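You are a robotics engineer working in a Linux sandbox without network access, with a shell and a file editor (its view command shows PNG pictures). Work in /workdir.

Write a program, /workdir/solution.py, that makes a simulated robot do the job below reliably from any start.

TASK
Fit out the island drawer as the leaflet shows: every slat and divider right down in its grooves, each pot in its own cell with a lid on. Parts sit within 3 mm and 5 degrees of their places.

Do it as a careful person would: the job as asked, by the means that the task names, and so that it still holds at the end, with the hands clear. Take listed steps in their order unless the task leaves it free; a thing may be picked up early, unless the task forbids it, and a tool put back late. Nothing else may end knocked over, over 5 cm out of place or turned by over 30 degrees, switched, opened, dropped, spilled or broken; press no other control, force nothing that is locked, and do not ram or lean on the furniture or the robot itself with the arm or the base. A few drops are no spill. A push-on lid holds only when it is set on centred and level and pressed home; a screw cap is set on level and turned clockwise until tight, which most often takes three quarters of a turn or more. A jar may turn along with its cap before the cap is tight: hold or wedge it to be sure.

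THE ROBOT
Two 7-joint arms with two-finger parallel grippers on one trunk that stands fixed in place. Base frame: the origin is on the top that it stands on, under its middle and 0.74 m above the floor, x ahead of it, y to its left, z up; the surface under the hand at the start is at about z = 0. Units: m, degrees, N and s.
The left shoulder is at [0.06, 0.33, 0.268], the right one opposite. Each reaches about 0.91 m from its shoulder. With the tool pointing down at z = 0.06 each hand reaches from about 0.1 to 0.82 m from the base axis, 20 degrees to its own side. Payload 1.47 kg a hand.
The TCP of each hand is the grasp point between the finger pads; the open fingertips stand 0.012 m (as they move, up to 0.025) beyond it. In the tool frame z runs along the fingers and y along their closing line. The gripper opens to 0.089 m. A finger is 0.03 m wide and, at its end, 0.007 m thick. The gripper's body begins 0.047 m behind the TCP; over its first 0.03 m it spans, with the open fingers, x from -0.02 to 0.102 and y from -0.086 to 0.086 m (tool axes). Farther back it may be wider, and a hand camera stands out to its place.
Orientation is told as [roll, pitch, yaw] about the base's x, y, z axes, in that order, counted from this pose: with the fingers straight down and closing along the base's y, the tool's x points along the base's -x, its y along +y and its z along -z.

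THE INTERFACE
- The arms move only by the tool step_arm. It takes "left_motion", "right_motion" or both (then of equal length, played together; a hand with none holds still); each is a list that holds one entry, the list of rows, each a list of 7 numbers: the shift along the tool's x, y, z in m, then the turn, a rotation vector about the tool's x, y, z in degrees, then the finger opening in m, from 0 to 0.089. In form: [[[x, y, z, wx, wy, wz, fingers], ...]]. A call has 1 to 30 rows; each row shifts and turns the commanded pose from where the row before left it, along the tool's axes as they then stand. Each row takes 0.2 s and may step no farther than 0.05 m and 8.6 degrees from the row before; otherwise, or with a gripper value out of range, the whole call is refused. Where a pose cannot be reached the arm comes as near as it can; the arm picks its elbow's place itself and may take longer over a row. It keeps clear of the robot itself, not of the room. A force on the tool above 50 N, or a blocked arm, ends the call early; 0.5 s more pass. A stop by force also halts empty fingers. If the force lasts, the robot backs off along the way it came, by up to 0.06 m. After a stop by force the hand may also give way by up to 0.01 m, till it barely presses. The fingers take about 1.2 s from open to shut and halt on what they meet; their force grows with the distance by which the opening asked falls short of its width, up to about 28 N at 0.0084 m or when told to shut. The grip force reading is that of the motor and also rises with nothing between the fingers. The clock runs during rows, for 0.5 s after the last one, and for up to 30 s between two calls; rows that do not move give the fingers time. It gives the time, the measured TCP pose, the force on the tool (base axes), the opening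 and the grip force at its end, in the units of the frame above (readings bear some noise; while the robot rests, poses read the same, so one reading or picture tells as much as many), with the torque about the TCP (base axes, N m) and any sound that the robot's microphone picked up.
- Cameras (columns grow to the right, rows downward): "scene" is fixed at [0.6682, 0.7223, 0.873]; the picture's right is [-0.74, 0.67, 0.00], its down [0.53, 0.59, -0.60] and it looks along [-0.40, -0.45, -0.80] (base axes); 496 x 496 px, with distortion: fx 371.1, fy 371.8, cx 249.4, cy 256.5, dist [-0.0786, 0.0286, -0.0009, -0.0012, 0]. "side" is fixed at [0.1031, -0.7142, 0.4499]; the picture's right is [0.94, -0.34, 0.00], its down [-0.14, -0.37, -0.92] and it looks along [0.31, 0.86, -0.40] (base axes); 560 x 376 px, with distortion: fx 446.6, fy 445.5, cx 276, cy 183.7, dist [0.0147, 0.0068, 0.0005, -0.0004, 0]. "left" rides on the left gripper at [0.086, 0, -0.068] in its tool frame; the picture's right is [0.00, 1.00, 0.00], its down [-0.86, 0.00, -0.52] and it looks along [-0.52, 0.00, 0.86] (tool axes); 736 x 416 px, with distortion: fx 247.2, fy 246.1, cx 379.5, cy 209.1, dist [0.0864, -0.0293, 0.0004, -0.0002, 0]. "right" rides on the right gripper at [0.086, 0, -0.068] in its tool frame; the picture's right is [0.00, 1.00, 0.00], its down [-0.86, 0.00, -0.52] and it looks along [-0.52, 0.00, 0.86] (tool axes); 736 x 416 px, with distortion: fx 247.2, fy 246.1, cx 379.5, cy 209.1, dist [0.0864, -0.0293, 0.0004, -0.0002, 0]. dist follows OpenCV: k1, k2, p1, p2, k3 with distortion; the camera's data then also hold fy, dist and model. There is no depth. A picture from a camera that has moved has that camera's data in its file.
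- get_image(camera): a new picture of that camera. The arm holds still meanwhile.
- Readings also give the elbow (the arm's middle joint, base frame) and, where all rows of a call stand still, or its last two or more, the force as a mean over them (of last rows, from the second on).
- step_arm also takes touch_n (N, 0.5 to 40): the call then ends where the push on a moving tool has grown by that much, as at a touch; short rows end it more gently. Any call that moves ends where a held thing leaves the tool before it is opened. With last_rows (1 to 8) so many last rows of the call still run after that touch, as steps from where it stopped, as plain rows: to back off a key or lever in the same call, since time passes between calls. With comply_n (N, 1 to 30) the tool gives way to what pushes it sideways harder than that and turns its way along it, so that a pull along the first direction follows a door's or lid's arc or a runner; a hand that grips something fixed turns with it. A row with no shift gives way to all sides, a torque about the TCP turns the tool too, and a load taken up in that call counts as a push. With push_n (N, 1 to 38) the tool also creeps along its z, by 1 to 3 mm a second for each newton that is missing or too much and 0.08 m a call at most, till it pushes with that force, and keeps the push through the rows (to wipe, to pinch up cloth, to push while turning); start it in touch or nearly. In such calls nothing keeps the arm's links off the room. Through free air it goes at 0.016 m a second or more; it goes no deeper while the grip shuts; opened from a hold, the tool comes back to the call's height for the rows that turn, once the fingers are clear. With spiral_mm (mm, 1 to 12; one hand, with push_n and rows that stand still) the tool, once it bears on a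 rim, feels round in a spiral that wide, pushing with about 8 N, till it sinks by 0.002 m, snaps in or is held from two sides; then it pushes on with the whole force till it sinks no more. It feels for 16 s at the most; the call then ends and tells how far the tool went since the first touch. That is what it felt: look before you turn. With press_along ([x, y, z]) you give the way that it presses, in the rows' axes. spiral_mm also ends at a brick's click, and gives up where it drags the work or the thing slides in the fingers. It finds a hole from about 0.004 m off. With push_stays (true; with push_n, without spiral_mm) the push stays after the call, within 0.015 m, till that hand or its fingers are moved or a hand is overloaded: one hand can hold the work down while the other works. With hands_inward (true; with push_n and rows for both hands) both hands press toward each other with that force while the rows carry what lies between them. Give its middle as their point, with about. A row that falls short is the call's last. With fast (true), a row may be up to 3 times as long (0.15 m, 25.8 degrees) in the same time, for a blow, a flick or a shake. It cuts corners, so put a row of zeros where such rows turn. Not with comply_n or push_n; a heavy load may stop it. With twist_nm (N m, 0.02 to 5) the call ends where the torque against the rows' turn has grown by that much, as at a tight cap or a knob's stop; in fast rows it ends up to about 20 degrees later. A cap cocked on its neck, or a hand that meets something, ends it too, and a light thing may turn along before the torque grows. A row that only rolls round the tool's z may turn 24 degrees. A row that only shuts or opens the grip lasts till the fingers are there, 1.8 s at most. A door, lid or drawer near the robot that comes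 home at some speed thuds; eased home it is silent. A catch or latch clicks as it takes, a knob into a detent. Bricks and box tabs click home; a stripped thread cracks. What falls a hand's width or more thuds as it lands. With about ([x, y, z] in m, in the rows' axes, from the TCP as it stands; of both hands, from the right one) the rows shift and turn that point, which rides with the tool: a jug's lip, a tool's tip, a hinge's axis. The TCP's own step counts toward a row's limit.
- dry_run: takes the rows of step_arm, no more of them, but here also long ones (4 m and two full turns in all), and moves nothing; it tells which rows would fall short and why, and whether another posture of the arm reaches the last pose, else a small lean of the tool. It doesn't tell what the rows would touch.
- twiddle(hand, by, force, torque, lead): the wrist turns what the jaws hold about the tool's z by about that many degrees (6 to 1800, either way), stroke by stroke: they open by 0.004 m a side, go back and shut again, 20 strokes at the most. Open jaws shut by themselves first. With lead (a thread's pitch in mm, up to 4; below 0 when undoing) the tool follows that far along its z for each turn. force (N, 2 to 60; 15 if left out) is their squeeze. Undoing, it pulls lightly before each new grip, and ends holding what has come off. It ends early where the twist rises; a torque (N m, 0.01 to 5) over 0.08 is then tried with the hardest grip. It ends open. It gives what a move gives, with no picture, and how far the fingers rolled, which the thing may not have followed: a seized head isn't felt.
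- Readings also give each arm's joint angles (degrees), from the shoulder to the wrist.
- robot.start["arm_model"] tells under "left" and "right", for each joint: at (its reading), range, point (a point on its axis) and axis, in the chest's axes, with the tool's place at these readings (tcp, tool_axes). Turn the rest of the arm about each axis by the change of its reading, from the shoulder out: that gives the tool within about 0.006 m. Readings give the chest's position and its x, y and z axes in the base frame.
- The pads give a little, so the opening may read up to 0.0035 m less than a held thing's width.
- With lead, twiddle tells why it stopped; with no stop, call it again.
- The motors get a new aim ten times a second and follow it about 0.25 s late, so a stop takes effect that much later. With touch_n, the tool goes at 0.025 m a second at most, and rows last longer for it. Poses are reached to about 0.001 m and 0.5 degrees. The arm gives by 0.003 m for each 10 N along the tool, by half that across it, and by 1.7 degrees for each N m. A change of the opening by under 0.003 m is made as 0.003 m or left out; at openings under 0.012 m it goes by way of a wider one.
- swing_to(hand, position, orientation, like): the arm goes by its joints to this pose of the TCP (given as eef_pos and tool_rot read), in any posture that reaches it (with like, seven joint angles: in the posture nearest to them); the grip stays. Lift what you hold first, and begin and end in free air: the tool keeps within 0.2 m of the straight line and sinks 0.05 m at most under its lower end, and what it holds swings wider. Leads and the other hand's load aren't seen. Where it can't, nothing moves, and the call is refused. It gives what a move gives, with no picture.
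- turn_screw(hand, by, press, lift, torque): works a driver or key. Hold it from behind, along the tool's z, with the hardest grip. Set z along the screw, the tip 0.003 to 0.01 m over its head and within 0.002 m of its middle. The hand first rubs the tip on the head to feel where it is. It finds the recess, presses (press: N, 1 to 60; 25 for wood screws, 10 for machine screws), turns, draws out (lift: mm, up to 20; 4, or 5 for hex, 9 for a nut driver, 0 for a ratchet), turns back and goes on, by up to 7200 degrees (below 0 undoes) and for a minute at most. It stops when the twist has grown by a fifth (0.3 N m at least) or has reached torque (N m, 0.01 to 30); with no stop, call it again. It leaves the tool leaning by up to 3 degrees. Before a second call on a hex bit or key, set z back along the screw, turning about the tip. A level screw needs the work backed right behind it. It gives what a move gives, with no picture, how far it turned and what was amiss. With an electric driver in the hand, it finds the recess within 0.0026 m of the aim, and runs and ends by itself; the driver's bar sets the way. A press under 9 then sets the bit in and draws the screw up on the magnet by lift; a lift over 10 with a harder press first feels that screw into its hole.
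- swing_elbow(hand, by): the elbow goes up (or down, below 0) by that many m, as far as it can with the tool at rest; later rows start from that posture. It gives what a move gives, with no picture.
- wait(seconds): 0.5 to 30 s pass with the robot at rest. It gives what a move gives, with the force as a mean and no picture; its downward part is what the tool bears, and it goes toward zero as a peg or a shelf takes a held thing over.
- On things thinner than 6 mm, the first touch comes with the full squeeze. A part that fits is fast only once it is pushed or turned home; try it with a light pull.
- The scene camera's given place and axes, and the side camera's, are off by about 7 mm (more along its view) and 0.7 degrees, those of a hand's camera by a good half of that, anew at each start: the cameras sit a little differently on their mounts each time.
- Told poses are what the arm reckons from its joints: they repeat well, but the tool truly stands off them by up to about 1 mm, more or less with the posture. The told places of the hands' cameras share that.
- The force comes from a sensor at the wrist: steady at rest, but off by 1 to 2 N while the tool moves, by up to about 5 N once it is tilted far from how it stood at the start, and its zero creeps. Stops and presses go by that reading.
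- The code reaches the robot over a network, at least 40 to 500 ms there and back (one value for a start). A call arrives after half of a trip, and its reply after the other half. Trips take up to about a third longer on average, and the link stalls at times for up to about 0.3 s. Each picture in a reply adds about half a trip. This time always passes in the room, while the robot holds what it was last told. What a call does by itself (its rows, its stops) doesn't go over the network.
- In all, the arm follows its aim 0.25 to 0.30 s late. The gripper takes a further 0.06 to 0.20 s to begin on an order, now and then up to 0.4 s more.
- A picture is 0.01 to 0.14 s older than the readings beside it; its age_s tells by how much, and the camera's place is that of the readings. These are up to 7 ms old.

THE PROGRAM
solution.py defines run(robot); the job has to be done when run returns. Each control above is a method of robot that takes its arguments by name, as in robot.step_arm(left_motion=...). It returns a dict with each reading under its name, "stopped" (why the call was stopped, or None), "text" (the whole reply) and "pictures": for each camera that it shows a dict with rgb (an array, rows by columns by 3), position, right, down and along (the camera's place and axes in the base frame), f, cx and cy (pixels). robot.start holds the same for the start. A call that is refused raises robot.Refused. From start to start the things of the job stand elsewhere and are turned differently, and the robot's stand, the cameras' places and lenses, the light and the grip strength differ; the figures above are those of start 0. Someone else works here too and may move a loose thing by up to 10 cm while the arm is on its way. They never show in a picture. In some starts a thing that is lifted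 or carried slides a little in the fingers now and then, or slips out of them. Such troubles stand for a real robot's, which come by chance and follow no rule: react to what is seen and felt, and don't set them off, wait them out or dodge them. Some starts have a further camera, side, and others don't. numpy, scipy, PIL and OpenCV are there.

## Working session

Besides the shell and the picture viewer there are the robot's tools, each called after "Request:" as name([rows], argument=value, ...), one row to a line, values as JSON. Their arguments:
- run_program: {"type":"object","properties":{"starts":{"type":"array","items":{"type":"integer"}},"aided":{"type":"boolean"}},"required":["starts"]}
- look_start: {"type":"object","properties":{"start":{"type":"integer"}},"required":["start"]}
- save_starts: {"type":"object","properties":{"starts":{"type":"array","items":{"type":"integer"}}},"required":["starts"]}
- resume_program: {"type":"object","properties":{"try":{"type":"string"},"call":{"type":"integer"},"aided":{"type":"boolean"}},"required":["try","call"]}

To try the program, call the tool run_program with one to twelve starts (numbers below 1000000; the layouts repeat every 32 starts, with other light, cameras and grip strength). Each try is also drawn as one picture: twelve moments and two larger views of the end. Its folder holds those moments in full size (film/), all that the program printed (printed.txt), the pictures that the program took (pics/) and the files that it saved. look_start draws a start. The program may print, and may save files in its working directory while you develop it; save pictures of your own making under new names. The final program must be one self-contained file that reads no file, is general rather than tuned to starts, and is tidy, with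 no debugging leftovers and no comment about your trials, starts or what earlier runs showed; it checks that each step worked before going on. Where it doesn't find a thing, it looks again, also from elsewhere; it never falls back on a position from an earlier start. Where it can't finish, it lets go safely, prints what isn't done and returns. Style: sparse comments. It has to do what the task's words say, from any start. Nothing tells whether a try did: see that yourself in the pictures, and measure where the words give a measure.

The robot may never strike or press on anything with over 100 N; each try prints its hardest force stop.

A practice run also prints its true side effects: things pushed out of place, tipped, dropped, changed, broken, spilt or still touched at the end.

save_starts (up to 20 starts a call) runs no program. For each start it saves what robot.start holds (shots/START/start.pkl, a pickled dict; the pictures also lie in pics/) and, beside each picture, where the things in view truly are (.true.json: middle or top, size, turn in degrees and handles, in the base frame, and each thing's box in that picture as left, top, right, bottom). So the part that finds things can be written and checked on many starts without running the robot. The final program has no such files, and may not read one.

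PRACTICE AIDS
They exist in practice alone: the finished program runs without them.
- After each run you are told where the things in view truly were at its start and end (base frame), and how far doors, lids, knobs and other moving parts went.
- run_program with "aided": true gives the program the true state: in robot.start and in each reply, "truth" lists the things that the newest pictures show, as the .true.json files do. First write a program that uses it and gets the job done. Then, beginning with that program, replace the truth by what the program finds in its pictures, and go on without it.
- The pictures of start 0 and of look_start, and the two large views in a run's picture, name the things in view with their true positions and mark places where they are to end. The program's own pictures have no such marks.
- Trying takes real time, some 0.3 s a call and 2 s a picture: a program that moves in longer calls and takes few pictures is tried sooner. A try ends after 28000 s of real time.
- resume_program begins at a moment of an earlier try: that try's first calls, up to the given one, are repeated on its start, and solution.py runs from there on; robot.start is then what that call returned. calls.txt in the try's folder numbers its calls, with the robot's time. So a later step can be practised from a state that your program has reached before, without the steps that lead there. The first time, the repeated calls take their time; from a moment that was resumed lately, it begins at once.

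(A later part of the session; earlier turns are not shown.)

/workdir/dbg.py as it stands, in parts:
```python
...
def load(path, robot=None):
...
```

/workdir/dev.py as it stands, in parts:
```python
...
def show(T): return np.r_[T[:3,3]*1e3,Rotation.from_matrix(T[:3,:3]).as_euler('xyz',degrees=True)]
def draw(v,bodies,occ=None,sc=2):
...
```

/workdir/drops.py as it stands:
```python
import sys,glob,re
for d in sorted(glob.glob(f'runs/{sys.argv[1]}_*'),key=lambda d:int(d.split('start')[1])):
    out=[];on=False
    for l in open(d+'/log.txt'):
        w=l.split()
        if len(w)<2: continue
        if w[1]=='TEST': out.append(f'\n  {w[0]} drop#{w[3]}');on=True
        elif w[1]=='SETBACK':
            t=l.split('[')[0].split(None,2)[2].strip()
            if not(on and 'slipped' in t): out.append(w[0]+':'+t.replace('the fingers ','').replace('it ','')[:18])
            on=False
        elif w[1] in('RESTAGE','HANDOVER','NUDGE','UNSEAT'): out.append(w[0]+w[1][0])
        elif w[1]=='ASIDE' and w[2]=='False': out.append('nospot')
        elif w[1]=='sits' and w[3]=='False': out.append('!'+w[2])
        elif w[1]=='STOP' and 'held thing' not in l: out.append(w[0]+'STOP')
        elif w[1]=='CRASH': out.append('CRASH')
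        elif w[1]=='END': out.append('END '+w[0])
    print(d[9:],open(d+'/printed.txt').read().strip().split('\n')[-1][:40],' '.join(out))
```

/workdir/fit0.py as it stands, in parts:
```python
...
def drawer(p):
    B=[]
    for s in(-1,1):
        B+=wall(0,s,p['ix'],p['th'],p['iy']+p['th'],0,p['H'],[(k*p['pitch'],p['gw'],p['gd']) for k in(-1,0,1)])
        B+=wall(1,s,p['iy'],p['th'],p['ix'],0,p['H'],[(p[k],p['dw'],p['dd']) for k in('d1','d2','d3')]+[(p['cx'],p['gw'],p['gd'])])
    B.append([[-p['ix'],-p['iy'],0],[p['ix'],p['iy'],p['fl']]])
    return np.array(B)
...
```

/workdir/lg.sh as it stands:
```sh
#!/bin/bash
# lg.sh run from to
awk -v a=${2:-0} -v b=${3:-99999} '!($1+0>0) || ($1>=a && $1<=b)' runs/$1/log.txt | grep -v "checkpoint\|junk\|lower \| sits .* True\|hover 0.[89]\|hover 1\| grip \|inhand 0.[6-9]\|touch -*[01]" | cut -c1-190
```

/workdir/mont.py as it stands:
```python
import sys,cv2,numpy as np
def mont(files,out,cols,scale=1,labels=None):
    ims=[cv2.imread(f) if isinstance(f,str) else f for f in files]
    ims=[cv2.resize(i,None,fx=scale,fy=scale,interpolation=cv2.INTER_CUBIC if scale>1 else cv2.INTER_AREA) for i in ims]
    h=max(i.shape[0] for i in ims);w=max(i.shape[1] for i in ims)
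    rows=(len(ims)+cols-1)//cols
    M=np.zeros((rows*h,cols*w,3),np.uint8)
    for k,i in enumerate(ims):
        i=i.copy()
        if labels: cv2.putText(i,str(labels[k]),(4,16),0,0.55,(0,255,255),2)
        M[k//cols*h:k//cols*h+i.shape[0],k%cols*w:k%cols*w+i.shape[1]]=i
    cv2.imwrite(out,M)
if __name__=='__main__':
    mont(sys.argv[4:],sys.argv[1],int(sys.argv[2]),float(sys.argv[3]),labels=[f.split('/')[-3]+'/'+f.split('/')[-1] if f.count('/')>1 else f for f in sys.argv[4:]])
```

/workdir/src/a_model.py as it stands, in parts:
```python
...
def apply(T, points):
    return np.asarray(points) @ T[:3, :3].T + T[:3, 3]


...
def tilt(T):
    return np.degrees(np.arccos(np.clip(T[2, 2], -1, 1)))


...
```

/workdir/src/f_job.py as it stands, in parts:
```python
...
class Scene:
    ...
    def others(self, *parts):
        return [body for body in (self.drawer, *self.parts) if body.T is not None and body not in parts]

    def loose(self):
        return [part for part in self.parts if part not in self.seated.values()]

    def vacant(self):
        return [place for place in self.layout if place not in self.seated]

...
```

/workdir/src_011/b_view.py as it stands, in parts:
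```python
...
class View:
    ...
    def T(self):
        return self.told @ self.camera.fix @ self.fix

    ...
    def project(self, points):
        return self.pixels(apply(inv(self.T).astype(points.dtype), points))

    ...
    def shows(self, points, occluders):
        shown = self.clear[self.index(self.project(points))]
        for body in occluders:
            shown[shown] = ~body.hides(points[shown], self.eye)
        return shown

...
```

Request:
run_program(starts=[28,30,33,34,35,36,37,45], aided=true)

```text
start 28: the program ran to its end; ended at 1643 s after 834 calls; force stops 0; side effects: none; picture: runs/016_start28/film.png
truly, at the start (base frame, m): cross slat middle [0.332, 0.577, 0.025], turned 0.0 degrees; grooved slat middle [0.33, 0.485, 0.025], turned 0.0 degrees; grooved slat middle [0.33, 0.531, 0.025], turned -180.0 degrees; grooved slat middle [0.33, 0.623, 0.025], turned 0.0 degrees; walnut divider middle [0.21, 0.015, 0.024], turned 0.0 degrees; walnut divider middle [0.21, -0.027, 0.024], turned 0.0 degrees; walnut divider middle [0.21, -0.069, 0.024], turned 0.0 degrees; walnut divider middle [0.21, -0.111, 0.024], turned 0.0 degrees; walnut divider middle [0.21, -0.153, 0.024], turned 0.0 degrees; blue spice pot middle [0.387, -0.084, 0.027], turned -69.0 degrees; oak pot lid middle [0.336, -0.267, 0.013], turned 119.0 degrees; white spice pot middle [0.319, 0.005, 0.027], turned -86.0 degrees; oak pot lid middle [0.318, -0.179, 0.013], turned -92.0 degrees; red spice pot middle [0.396, 0.011, 0.027], turned 79.0 degrees; oak pot lid middle [0.546, 0.025, 0.013], turned 152.0 degrees; yellow spice pot middle [0.299, -0.077, 0.027], turned -92.0 degrees
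truly, at the end (base frame, m): cross slat middle [0.383, 0.249, 0.031], turned -90.0 degrees; grooved slat middle [0.32, 0.331, 0.031], turned 0.0 degrees; grooved slat middle [0.319, 0.249, 0.031], turned 0.0 degrees; grooved slat middle [0.32, 0.167, 0.031], turned 0.0 degrees; walnut divider middle [0.232, 0.373, 0.03], turned 90.0 degrees; walnut divider middle [0.281, 0.209, 0.03], turned -90.0 degrees; walnut divider middle [0.33, 0.372, 0.03], turned 90.0 degrees; walnut divider middle [0.261, -0.005, 0.003], turned 102.0 degrees; walnut divider middle [0.356, -0.039, 0.003], turned 7.0 degrees; blue spice pot middle [0.387, -0.084, 0.027], turned -70.0 degrees; oak pot lid middle [0.336, -0.267, 0.013], turned 119.0 degrees; white spice pot middle [0.319, 0.005, 0.027], turned -86.0 degrees; oak pot lid middle [0.318, -0.179, 0.013], turned -92.0 degrees; red spice pot middle [0.396, 0.011, 0.027], turned 79.0 degrees; oak pot lid middle [0.546, 0.025, 0.013], turned 152.0 degrees; yellow spice pot middle [0.298, -0.077, 0.027], turned -92.0 degrees
grooved slat: it slipped out of the fingers
divider: it slipped out of the fingers
divider: the arm was stopped on its way
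divider: it slipped out of the fingers
divider: the fingers met something
divider: the fingers met something
divider: the fingers met something
divider: the fingers met something
divider: the fingers met something
divider: the fingers met something
divider: the fingers met something
divider: the fingers met something
divider: the fingers met something
Not done: 2 x divider, 1 x blue pot, 1 x white pot, 1 x red pot, 1 x yellow pot, 4 x lid

start 30: the program ran to its end; ended at 1941 s after 951 calls; force stops 0; side effects: none; picture: runs/016_start30/film.png
truly, at the start (base frame, m): cross slat middle [0.332, 0.577, 0.025], turned 0.0 degrees; grooved slat middle [0.33, 0.485, 0.025], turned 0.0 degrees; grooved slat middle [0.33, 0.531, 0.025], turned -180.0 degrees; grooved slat middle [0.33, 0.623, 0.025], turned 0.0 degrees; walnut divider middle [0.21, 0.015, 0.024], turned 0.0 degrees; walnut divider middle [0.21, -0.027, 0.024], turned 0.0 degrees; walnut divider middle [0.21, -0.069, 0.024], turned 0.0 degrees; walnut divider middle [0.21, -0.111, 0.024], turned 0.0 degrees; walnut divider middle [0.21, -0.153, 0.024], turned 0.0 degrees; blue spice pot middle [0.394, -0.112, 0.027], turned -117.0 degrees; oak pot lid middle [0.305, -0.253, 0.013], turned 176.0 degrees; white spice pot middle [0.31, 0.021, 0.027], turned -100.0 degrees; oak pot lid middle [0.439, -0.226, 0.013], turned -106.0 degrees; red spice pot middle [0.397, -0.023, 0.027], turned -100.0 degrees; oak pot lid middle [0.475, 0.005, 0.013], turned -90.0 degrees; yellow spice pot middle [0.311, -0.06, 0.027], turned -90.0 degrees
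truly, at the end (base frame, m): cross slat middle [0.384, 0.25, 0.031], turned 90.0 degrees; grooved slat middle [0.321, 0.25, 0.031], turned 0.0 degrees; grooved slat middle [0.321, 0.332, 0.031], turned 0.0 degrees; grooved slat middle [0.32, 0.168, 0.031], turned 0.0 degrees; walnut divider middle [0.233, 0.373, 0.03], turned 90.0 degrees; walnut divider middle [0.293, 0.103, 0.029], turned 178.0 degrees; walnut divider middle [0.21, -0.069, 0.024], turned 0.0 degrees; walnut divider middle [0.21, -0.111, 0.024], turned 0.0 degrees; walnut divider middle [0.21, -0.153, 0.024], turned 0.0 degrees; blue spice pot middle [0.394, -0.112, 0.027], turned -117.0 degrees; oak pot lid middle [0.305, -0.253, 0.013], turned 176.0 degrees; white spice pot middle [0.31, 0.021, 0.027], turned -100.0 degrees; oak pot lid middle [0.439, -0.226, 0.013], turned -106.0 degrees; red spice pot middle [0.397, -0.023, 0.027], turned -100.0 degrees; oak pot lid middle [0.475, 0.005, 0.013], turned -90.0 degrees; yellow spice pot middle [0.311, -0.06, 0.027], turned -90.0 degrees
grooved slat: it slipped out of the fingers
grooved slat: it isn't where it was
grooved slat: it isn't where it was
divider: it slipped out of the fingers
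divider: the fingers can't get at it
divider: the fingers can't get at it
divider: the fingers can't get at it
divider: the fingers can't get at it
divider: the fingers can't get at it
divider: the fingers can't get at it
divider: the fingers can't get at it
divider: the fingers can't get at it
Not done: 4 x divider, 1 x blue pot, 1 x white pot, 1 x red pot, 1 x yellow pot, 4 x lid

start 33: the program ran to its end; ended at 2364 s after 1214 calls; force stops 0; side effects: none; picture: runs/016_start33/film.png
truly, at the start (base frame, m): cross slat middle [0.332, 0.577, 0.025], turned 0.0 degrees; grooved slat middle [0.33, 0.485, 0.025], turned 0.0 degrees; grooved slat middle [0.33, 0.531, 0.025], turned -180.0 degrees; grooved slat middle [0.33, 0.623, 0.025], turned 0.0 degrees; walnut divider middle [0.21, 0.015, 0.024], turned 0.0 degrees; walnut divider middle [0.21, -0.027, 0.024], turned 0.0 degrees; walnut divider middle [0.21, -0.069, 0.024], turned 0.0 degrees; walnut divider middle [0.21, -0.111, 0.024], turned 0.0 degrees; walnut divider middle [0.21, -0.153, 0.024], turned 0.0 degrees; blue spice pot middle [0.471, -0.095, 0.027], turned -56.0 degrees; oak pot lid middle [0.289, -0.218, 0.013], turned 111.0 degrees; white spice pot middle [0.299, 0.012, 0.027], turned -63.0 degrees; oak pot lid middle [0.491, -0.217, 0.013], turned 57.0 degrees; red spice pot middle [0.407, -0.004, 0.027], turned -69.0 degrees; oak pot lid middle [0.491, 0.005, 0.013], turned -15.0 degrees; yellow spice pot middle [0.326, -0.068, 0.027], turned -87.0 degrees
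truly, at the end (base frame, m): cross slat middle [0.383, 0.25, 0.031], turned -90.0 degrees; grooved slat middle [0.32, 0.25, 0.031], turned 0.0 degrees; grooved slat middle [0.32, 0.331, 0.031], turned 0.0 degrees; grooved slat middle [0.32, 0.168, 0.031], turned 0.0 degrees; walnut divider middle [0.33, 0.128, 0.03], turned -90.0 degrees; walnut divider middle [0.232, 0.373, 0.03], turned 90.0 degrees; walnut divider middle [0.232, 0.127, 0.03], turned -90.0 degrees; walnut divider middle [0.331, 0.374, 0.03], turned -90.0 degrees; walnut divider middle [0.281, 0.209, 0.03], turned 90.0 degrees; blue spice pot middle [0.422, 0.373, 0.037], turned -55.0 degrees; oak pot lid middle [0.289, -0.218, 0.013], turned 111.0 degrees; white spice pot middle [0.422, 0.125, 0.037], turned -14.0 degrees; oak pot lid middle [0.491, -0.217, 0.013], turned 57.0 degrees; red spice pot middle [0.407, -0.004, 0.027], turned -69.0 degrees; oak pot lid middle [0.491, 0.005, 0.013], turned -15.0 degrees; yellow spice pot middle [0.326, -0.068, 0.027], turned -87.0 degrees
grooved slat: it slipped out of the fingers
divider: it slipped out of the fingers
divider: it slipped out of the fingers
white pot: it slipped out of the fingers
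white pot: the fingers can't get at it
white pot: the fingers can't get at it
white pot: the fingers can't get at it
white pot: the fingers can't get at it
white pot: the fingers can't get at it
white pot: the fingers can't get at it
white pot: the fingers can't get at it
white pot: the fingers can't get at it
Not done: 1 x white pot, 1 x red pot, 1 x yellow pot, 4 x lid

start 34: the program ran to its end; ended at 2503 s after 1359 calls; force stops 0; side effects: none; picture: runs/016_start34/film.png
truly, at the start (base frame, m): cross slat middle [0.332, 0.577, 0.025], turned 0.0 degrees; grooved slat middle [0.33, 0.485, 0.025], turned 0.0 degrees; grooved slat middle [0.33, 0.531, 0.025], turned -180.0 degrees; grooved slat middle [0.33, 0.623, 0.025], turned 0.0 degrees; walnut divider middle [0.21, 0.015, 0.024], turned 0.0 degrees; walnut divider middle [0.21, -0.027, 0.024], turned 0.0 degrees; walnut divider middle [0.21, -0.069, 0.024], turned 0.0 degrees; walnut divider middle [0.21, -0.111, 0.024], turned 0.0 degrees; walnut divider middle [0.21, -0.153, 0.024], turned 0.0 degrees; blue spice pot middle [0.394, -0.111, 0.027], turned -98.0 degrees; oak pot lid middle [0.303, -0.181, 0.013], turned -86.0 degrees; white spice pot middle [0.302, 0.001, 0.027], turned -83.0 degrees; oak pot lid middle [0.364, -0.281, 0.013], turned 133.0 degrees; red spice pot middle [0.401, 0.025, 0.027], turned -89.0 degrees; oak pot lid middle [0.478, 0.007, 0.013], turned -101.0 degrees; yellow spice pot middle [0.298, -0.098, 0.027], turned -89.0 degrees
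truly, at the end (base frame, m): cross slat middle [0.383, 0.249, 0.031], turned -90.0 degrees; grooved slat middle [0.32, 0.332, 0.031], turned 0.0 degrees; grooved slat middle [0.319, 0.25, 0.031], turned 0.0 degrees; grooved slat middle [0.321, 0.167, 0.031], turned 0.0 degrees; walnut divider middle [0.281, 0.208, 0.03], turned -89.0 degrees; walnut divider middle [0.232, 0.374, 0.03], turned 90.0 degrees; walnut divider middle [0.233, 0.126, 0.03], turned 90.0 degrees; walnut divider middle [0.33, 0.372, 0.03], turned 90.0 degrees; walnut divider middle [0.33, 0.126, 0.03], turned 90.0 degrees; blue spice pot middle [0.505, 0.23, 0.036], turned -100.0 degrees; oak pot lid middle [0.303, -0.181, 0.013], turned -86.0 degrees; white spice pot middle [0.302, 0.001, 0.027], turned -83.0 degrees; oak pot lid middle [0.364, -0.281, 0.013], turned 133.0 degrees; red spice pot middle [0.401, 0.025, 0.027], turned -89.0 degrees; oak pot lid middle [0.478, 0.007, 0.013], turned -101.0 degrees; yellow spice pot middle [0.298, -0.098, 0.027], turned -89.0 degrees
grooved slat: it slipped out of the fingers
grooved slat: it isn't where it was
grooved slat: it slipped out of the fingers
divider: it slipped out of the fingers
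divider: it slipped out of the fingers
blue pot: it slipped out of the fingers
blue pot: the fingers can't get at it
blue pot: the fingers can't get at it
blue pot: the fingers can't get at it
blue pot: the fingers can't get at it
blue pot: the fingers can't get at it
blue pot: the fingers can't get at it
blue pot: the fingers can't get at it
blue pot: the fingers can't get at it
Not done: 1 x blue pot, 1 x white pot, 1 x red pot, 1 x yellow pot, 4 x lid

start 35: the program ran to its end; ended at 2284 s after 1205 calls; force stops 0; side effects: none; picture: runs/016_start35/film.png
truly, at the start (base frame, m): cross slat middle [0.332, 0.577, 0.025], turned 0.0 degrees; grooved slat middle [0.33, 0.485, 0.025], turned 0.0 degrees; grooved slat middle [0.33, 0.531, 0.025], turned -180.0 degrees; grooved slat middle [0.378, 0.618, 0.024], turned 6.0 degrees; walnut divider middle [0.21, 0.015, 0.024], turned 0.0 degrees; walnut divider middle [0.21, -0.027, 0.024], turned 0.0 degrees; walnut divider middle [0.21, -0.069, 0.024], turned 0.0 degrees; walnut divider middle [0.21, -0.111, 0.024], turned 0.0 degrees; walnut divider middle [0.21, -0.153, 0.024], turned 0.0 degrees; blue spice pot middle [0.402, -0.11, 0.027], turned -87.0 degrees; oak pot lid middle [0.278, -0.212, 0.013], turned 7.0 degrees; white spice pot middle [0.314, 0.005, 0.027], turned -80.0 degrees; oak pot lid middle [0.54, -0.218, 0.013], turned -100.0 degrees; red spice pot middle [0.393, -0.015, 0.027], turned -80.0 degrees; oak pot lid middle [0.476, -0.002, 0.013], turned -98.0 degrees; yellow spice pot middle [0.308, -0.087, 0.027], turned -101.0 degrees
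truly, at the end (base frame, m): cross slat middle [0.383, 0.25, 0.031], turned -90.0 degrees; grooved slat middle [0.32, 0.249, 0.031], turned 0.0 degrees; grooved slat middle [0.32, 0.331, 0.031], turned 0.0 degrees; grooved slat middle [0.32, 0.168, 0.031], turned 0.0 degrees; walnut divider middle [0.232, 0.373, 0.03], turned 90.0 degrees; walnut divider middle [0.28, 0.209, 0.03], turned 90.0 degrees; walnut divider middle [0.231, 0.127, 0.03], turned 90.0 degrees; walnut divider middle [0.33, 0.372, 0.03], turned 90.0 degrees; walnut divider middle [0.33, 0.128, 0.03], turned 90.0 degrees; blue spice pot middle [0.422, 0.372, 0.037], turned -69.0 degrees; oak pot lid middle [0.423, 0.127, 0.07], turned -59.0 degrees; white spice pot middle [0.423, 0.291, 0.037], turned -79.0 degrees; oak pot lid middle [0.422, 0.209, 0.07], turned -118.0 degrees; red spice pot middle [0.422, 0.209, 0.037], turned -81.0 degrees; oak pot lid middle [0.423, 0.291, 0.07], turned -120.0 degrees; yellow spice pot middle [0.423, 0.127, 0.037], turned 105.0 degrees
grooved slat: it slipped out of the fingers
divider: it slipped out of the fingers
divider: it slipped out of the fingers
blue pot: it slipped out of the fingers
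yellow pot: it slipped out of the fingers
lid: it slipped out of the fingers
lid: it slipped out of the fingers
The drawer is fitted out.

start 36: the program ran to its end; ended at 2762 s after 1307 calls; force stops 0; side effects: none; picture: runs/016_start36/film.png
truly, at the start (base frame, m): cross slat middle [0.332, 0.577, 0.025], turned 0.0 degrees; grooved slat middle [0.33, 0.485, 0.025], turned 0.0 degrees; grooved slat middle [0.33, 0.531, 0.025], turned -180.0 degrees; grooved slat middle [0.33, 0.623, 0.025], turned 0.0 degrees; walnut divider middle [0.21, 0.015, 0.024], turned 0.0 degrees; walnut divider middle [0.21, -0.027, 0.024], turned 0.0 degrees; walnut divider middle [0.21, -0.069, 0.024], turned 0.0 degrees; walnut divider middle [0.21, -0.111, 0.024], turned 0.0 degrees; walnut divider middle [0.21, -0.153, 0.024], turned 0.0 degrees; blue spice pot middle [0.473, -0.074, 0.027], turned -108.0 degrees; oak pot lid middle [0.374, -0.272, 0.013], turned -28.0 degrees; white spice pot middle [0.297, -0.009, 0.027], turned -89.0 degrees; oak pot lid middle [0.371, -0.185, 0.013], turned 176.0 degrees; red spice pot middle [0.374, 0.005, 0.027], turned -73.0 degrees; oak pot lid middle [0.523, 0.019, 0.013], turned 156.0 degrees; yellow spice pot middle [0.3, -0.105, 0.027], turned -97.0 degrees
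truly, at the end (base frame, m): cross slat middle [0.383, 0.251, 0.031], turned -90.0 degrees; grooved slat middle [0.319, 0.251, 0.031], turned 0.0 degrees; grooved slat middle [0.319, 0.333, 0.031], turned 0.0 degrees; grooved slat middle [0.319, 0.169, 0.031], turned 0.0 degrees; walnut divider middle [0.329, 0.127, 0.03], turned -90.0 degrees; walnut divider middle [0.231, 0.374, 0.03], turned 90.0 degrees; walnut divider middle [0.28, 0.211, 0.03], turned -90.0 degrees; walnut divider middle [0.329, 0.374, 0.03], turned -90.0 degrees; walnut divider middle [0.231, 0.127, 0.03], turned 90.0 degrees; blue spice pot middle [0.421, 0.373, 0.037], turned -107.0 degrees; oak pot lid middle [0.421, 0.209, 0.07], turned -28.0 degrees; white spice pot middle [0.422, 0.291, 0.037], turned -89.0 degrees; oak pot lid middle [0.421, 0.373, 0.07], turned 175.0 degrees; red spice pot middle [0.422, 0.21, 0.037], turned -139.0 degrees; oak pot lid middle [0.422, 0.292, 0.07], turned -164.0 degrees; yellow spice pot middle [0.423, 0.127, 0.037], turned -167.0 degrees
cross slat: it slipped out of the fingers
divider: it slipped out of the fingers
divider: it slipped out of the fingers
red pot: it slipped out of the fingers
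yellow pot: it slipped out of the fingers
lid: it slipped out of the fingers
lid: it slipped out of the fingers
The drawer is fitted out.

start 37: the program ran to its end; ended at 1971 s after 919 calls; force stops 0; side effects: none; picture: runs/016_start37/film.png
truly, at the start (base frame, m): cross slat middle [0.332, 0.577, 0.025], turned 0.0 degrees; grooved slat middle [0.33, 0.485, 0.025], turned 0.0 degrees; grooved slat middle [0.33, 0.531, 0.025], turned -180.0 degrees; grooved slat middle [0.33, 0.623, 0.025], turned 0.0 degrees; walnut divider middle [0.21, 0.015, 0.024], turned 0.0 degrees; walnut divider middle [0.21, -0.027, 0.024], turned 0.0 degrees; walnut divider middle [0.21, -0.069, 0.024], turned 0.0 degrees; walnut divider middle [0.21, -0.111, 0.024], turned 0.0 degrees; walnut divider middle [0.21, -0.153, 0.024], turned 0.0 degrees; blue spice pot middle [0.465, -0.093, 0.027], turned -119.0 degrees; oak pot lid middle [0.283, -0.223, 0.013], turned 117.0 degrees; white spice pot middle [0.294, 0.008, 0.027], turned -82.0 degrees; oak pot lid middle [0.458, -0.181, 0.013], turned -86.0 degrees; red spice pot middle [0.396, 0.021, 0.027], turned 95.0 degrees; oak pot lid middle [0.511, 0.017, 0.013], turned -100.0 degrees; yellow spice pot middle [0.349, -0.076, 0.027], turned -71.0 degrees
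truly, at the end (base frame, m): cross slat middle [0.383, 0.25, 0.031], turned -90.0 degrees; grooved slat middle [0.321, 0.25, 0.031], turned 0.0 degrees; grooved slat middle [0.32, 0.333, 0.031], turned 0.0 degrees; grooved slat middle [0.32, 0.168, 0.031], turned 0.0 degrees; walnut divider middle [0.345, 0.206, 0.035], turned -26.0 degrees; walnut divider middle [0.21, -0.027, 0.024], turned 0.0 degrees; walnut divider middle [0.21, -0.069, 0.024], turned 0.0 degrees; walnut divider middle [0.21, -0.111, 0.024], turned 0.0 degrees; walnut divider middle [0.21, -0.153, 0.024], turned 0.0 degrees; blue spice pot middle [0.465, -0.093, 0.027], turned -119.0 degrees; oak pot lid middle [0.283, -0.223, 0.013], turned 117.0 degrees; white spice pot middle [0.294, 0.008, 0.027], turned -82.0 degrees; oak pot lid middle [0.458, -0.181, 0.013], turned -86.0 degrees; red spice pot middle [0.396, 0.021, 0.027], turned 95.0 degrees; oak pot lid middle [0.511, 0.017, 0.013], turned -100.0 degrees; yellow spice pot middle [0.349, -0.076, 0.027], turned -71.0 degrees
grooved slat: it slipped out of the fingers
divider: it slipped out of the fingers
divider: the fingers can't get at it
divider: the fingers can't get at it
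divider: the fingers can't get at it
divider: the fingers can't get at it
divider: the fingers can't get at it
divider: the fingers can't get at it
divider: the fingers can't get at it
divider: the fingers can't get at it
Not done: 5 x divider, 1 x blue pot, 1 x white pot, 1 x red pot, 1 x yellow pot, 4 x lid

start 45: the program ran to its end; ended at 1659 s after 917 calls; force stops 0; side effects: none; picture: runs/016_start45/film.png
truly, at the start (base frame, m): cross slat middle [0.382, 0.577, 0.025], turned 0.0 degrees; grooved slat middle [0.38, 0.485, 0.025], turned 0.0 degrees; grooved slat middle [0.38, 0.531, 0.025], turned -180.0 degrees; grooved slat middle [0.38, 0.623, 0.025], turned 0.0 degrees; walnut divider middle [0.26, 0.015, 0.024], turned 0.0 degrees; walnut divider middle [0.26, -0.027, 0.024], turned 0.0 degrees; walnut divider middle [0.26, -0.069, 0.024], turned 0.0 degrees; walnut divider middle [0.26, -0.111, 0.024], turned 0.0 degrees; walnut divider middle [0.26, -0.153, 0.024], turned 0.0 degrees; blue spice pot middle [0.497, -0.074, 0.027], turned -81.0 degrees; oak pot lid middle [0.302, -0.242, 0.013], turned 114.0 degrees; white spice pot middle [0.36, 0.019, 0.027], turned -74.0 degrees; oak pot lid middle [0.488, -0.208, 0.013], turned -20.0 degrees; red spice pot middle [0.443, 0.013, 0.027], turned -97.0 degrees; oak pot lid middle [0.561, 0.015, 0.013], turned -65.0 degrees; yellow spice pot middle [0.356, -0.076, 0.027], turned -82.0 degrees
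truly, at the end (base frame, m): cross slat middle [0.433, 0.25, 0.031], turned -90.0 degrees; grooved slat middle [0.37, 0.25, 0.031], turned 0.0 degrees; grooved slat middle [0.371, 0.332, 0.031], turned 0.0 degrees; grooved slat middle [0.37, 0.168, 0.031], turned 0.0 degrees; walnut divider middle [0.283, 0.373, 0.03], turned 90.0 degrees; walnut divider middle [0.396, 0.121, 0.035], turned -20.0 degrees; walnut divider middle [0.26, -0.069, 0.024], turned 0.0 degrees; walnut divider middle [0.26, -0.111, 0.024], turned 0.0 degrees; walnut divider middle [0.26, -0.153, 0.024], turned 0.0 degrees; blue spice pot middle [0.497, -0.074, 0.027], turned -81.0 degrees; oak pot lid middle [0.302, -0.242, 0.013], turned 114.0 degrees; white spice pot middle [0.36, 0.019, 0.027], turned -74.0 degrees; oak pot lid middle [0.488, -0.208, 0.013], turned -20.0 degrees; red spice pot middle [0.443, 0.013, 0.027], turned -97.0 degrees; oak pot lid middle [0.561, 0.015, 0.013], turned -65.0 degrees; yellow spice pot middle [0.356, -0.076, 0.027], turned -82.0 degrees
grooved slat: it slipped out of the fingers
divider: it slipped out of the fingers
divider: the fingers can't get at it
divider: the fingers can't get at it
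divider: the fingers can't get at it
divider: the fingers can't get at it
divider: the fingers can't get at it
divider: the fingers can't get at it
divider: the fingers can't get at it
divider: the fingers can't get at it
Not done: 4 x divider, 1 x blue pot, 1 x white pot, 1 x red pot, 1 x yellow pot, 4 x lid
```

```bash
cd /workdir && python3 drops.py 016; grep -h " cal left" runs/016_*/log.txt | cut -c1-50
```

```text
start28 Not done: 2 x divider, 1 x blue pot, 1 x 
  182 drop#2 285H 
  411 drop#5 441:the arm was stoppe 
  558 drop#6 615H 625:met something 639H 649:met something 663H 673:met something 687H 698:met something 712H 722:met something 736H 746:met something 760H 770:met something 784H 794:met something 808H 818:met something END 834
start30 Not done: 4 x divider, 1 x blue pot, 1 x 
  188 drop#3 203H 218:isn't where was 242H 248:isn't where was 261H 
  387 drop#5 453:can't get at it 515:can't get at it 577:can't get at it 639:can't get at it 701:can't get at it 763:can't get at it 825:can't get at it 887:can't get at it END 951
start33 Not done: 1 x white pot, 1 x red pot, 1  
  230 drop#3 
  397 drop#7 497H 
  509 drop#8 523H 
  646 drop#10 710:can't get at it 772:can't get at it 834:can't get at it 896:can't get at it 958:can't get at it !6 1026:can't get at it 1088:can't get at it 1150:can't get at it END 1214
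start34 Not done: 1 x blue pot, 1 x white pot, 1 
  153 drop#2 255H 269:isn't where was 293H 305:slipped out of the 318H 
  410 drop#4 476H !6 
  646 drop#7 702H 
  796 drop#9 861:can't get at it 923:can't get at it 985:can't get at it 1047:can't get at it 1109:can't get at it 1171:can't get at it 1233:can't get at it 1295:can't get at it END 1359
start35 The drawer is fitted out. 
  194 drop#3 
  412 drop#7 
  524 drop#8 589H 
  682 drop#9 
  839 drop#12 853H 
  941 drop#13 
  1071 drop#15 1111H !13 END 1205
start36 The drawer is fitted out. 
  84 drop#0 
  301 drop#4 366H 
  539 drop#7 
  741 drop#11 805H 
  893 drop#12 957H 
  1045 drop#13 
  1202 drop#16 END 1307
start37 Not done: 5 x divider, 1 x blue pot, 1 x 
  187 drop#3 202H nospot 260H 
  355 drop#4 421:can't get at it 483:can't get at it 545:can't get at it 607:can't get at it 669:can't get at it 731:can't get at it 793:can't get at it 855:can't get at it END 919
start45 Not done: 4 x divider, 1 x blue pot, 1 x 
  121 drop#1 186H 
  389 drop#5 455:can't get at it 517:can't get at it 579:can't get at it 641:can't get at it 703:can't get at it 778:can't get at it 791:can't get at it 853:can't get at it END 917
28 cal left 8 [318.8 249.7 -0 -0 0 0.13] [0.83 -4.
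28 cal left 8 [320.6 249.6 -0 -0 -0 -0.04] [2.15 -
28 cal left 8 [320.2 249.4 -0 -0 -0 -0.05] [-1.06 
28 cal left 8 [319.9 250.1 -0 -0 -0 0.05] [0.93 1.
28 cal left 8 [319.5 249.3 -0 -0 0 -0.03] [-1.23 -
28 cal left 8 [319.3 249.5 -0 -0 0 0.02] [-2.2 1.1
28 cal left 8 [319.1 250.3 0 0 0 -0.03] [-1.28 -1.
28 cal left 8 [369.9 249.7 -0 -0 0 -0.02] [-0.36 4
```

```bash
cd /workdir && cat > t21.py <<'E'
from dev import *
CASES=[(28,615),(30,453),(33,710),(34,861),(37,421),(45,455)]
def case(s,k,run='016'):
    job=load(glob.glob(f'runs/{run}_start{s}/k{k:04d}_cp*.pkl')[0])['job']
    place=job.vacant()[0]
    parts=[p for p in job.loose() if p.T is not None and p.name==place.name]
    part=min(parts,key=lambda p:norm(p.T[:3,3]-job.drawer.T[:3,3]))
    return job,part
if __name__=='__main__':
  row=[]
  for s,k in CASES:
    job,part=case(s,k);print(s,part.name,show(part.T),round(tilt(part.T)))
    v=min(job.overviews,key=lambda v:norm(v.eye-part.T[:3,3])+(1-v.shows(apply(part.T,part.shape.filling),job.others(part)).mean()))
    im=draw(v,[part],job.others(),sc=3);q=(v.project(part.T[:3,3][None])[0]*3).astype(int)
    row.append(np.pad(im,((190,190),(190,190),(0,0)))[q[1]:q[1]+380,q[0]:q[0]+380])
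  mont(row,'tmp/a.png',3,labels=[c[0] for c in CASES])
E
python3 t21.py; ./lg.sh 016_start28 405 445 | cut -c1-170;./lg.sh 016_start28 615 700 | cut -c1-130
```

```text
28 divider [261.94  -5.09   4.43  86.3   -0.31 101.69] 86
30 divider [293.31 102.29  29.68  21.48  -0.11  -1.85] 21
33 white pot [421.98 124.01  37.17  -0.48  89.75  75.02] 90
34 blue pot [505.24 230.07  34.96   0.47  59.11  -3.29] 59
37 divider [343.87 205.59  33.95  76.07  29.91 153.69] 78
45 divider [396.41 119.94  35.15  87.24  37.47 160.25] 88
405  hover 0.79 [0.96 2.43 -0.03 -0 0 -0.02] true[-0.1 -0.9 1.3]
411 TEST DROP 5 [318.6 -14.4 103.8 0.1 0 64.9]
412 SETBACK it slipped out of the fingers [317.9 -13.8 129.9 179.9 0 -115.1] true[-107.9 -13.2 -79.7]
427   review divider 0.58 [210.4 -25.5 24.4 -4.46 0.48 0.21] true[-3.5 1.5 -0.4] tilt15
427   review divider 0.59 [208.3 -69.2 23.0 4.48 0.3 -0.46] true[0.7 -2.7 1] tilt15
427 found divider True 0.7 [208.6 -75.5 21.9 -2.81 0.01 179.3] true[0.4 3.5 2.1] tilt15
427 found divider False 0.88 [206.7 -23.1 23.8 165.4 -0.79 -0.15] true[0.3 -0.9 0.2] tilt15
427 found divider False 0.85 [263.8 -6.24 4.83 85.7 -1.07 101.1] true[-0.8 -0.8 -1.8] tilt90
427 == 5 divider left [208.6 -75.5 21.9 -2.81 0.01 179.3] [0 0 26.2 0 0 180.0] 0.007 90
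435  hover 0.63 [-3.02 0.79 -0.05 -0 0 0.44] true[-2.6 4.4 2.1] tilt15
441 SETBACK the arm was stopped on its way [397.7 204.9 124.8 179.1 0.1 1.8] true[-2.6 4.4 2.1] tilt15
441 ASIDE [323.4 670.7 20.0 0 0 0]
615 HANDOVER divider right [261.9 -5.09 4.43 86.3 -0.31 101.7] [241.4 -9.41 18.6 0.31 -3.7 11.7] 0.075 [370.0 0 240.0 45.0 0 180.0
625 SETBACK the fingers met something [243.7 -9.1 64.1 180.0 -2 -168.8] true[-0.4 0.4 0.4] tilt90
639 found divider False 0.91 [260.5 -4.48 1.55 92.8 0.62 101.5] true[0.5 -0.5 1.5] tilt90
639 HANDOVER divider right [260.5 -4.48 1.55 -87.2 0.62 101.5] [241.7 -8.13 18.0 0.62 -2.84 -168.6] 0.075 [370.0 0 240.0 -45.0 0 0
649 SETBACK the fingers met something [237.7 -9.5 60.8 179.5 -3 11.6] true[0.2 -0.1 1.6] tilt90
663 found divider False 0.89 [260.6 -4.22 1.77 93.7 0.22 101.6] true[0.4 -0.8 1.2] tilt90
663 HANDOVER divider right [260.6 -4.22 1.77 -86.3 0.22 101.6] [242.0 -7.98 18.5 0.22 -3.65 -168.4] 0.075 [370.0 0 240.0 -45.0 0 0
673 SETBACK the fingers met something [238.9 -9.4 61.9 180.0 -1.9 11.5] true[0.4 0 1.2] tilt90
687 found divider False 0.9 [260.7 -4.55 1.88 92.3 0.2 101.7] true[0.3 -0.4 1.1] tilt90
687 HANDOVER divider right [260.7 -4.55 1.88 -87.7 0.2 101.7] [241.7 -8.41 18.2 0.2 -2.33 -168.3] 0.075 [370.0 0 240.0 -45.0 0 0] 
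698 SETBACK the fingers met something [237.4 -8.5 61.7 179.8 -3 11.2] true[0.3 -0.2 1.5] tilt90
```

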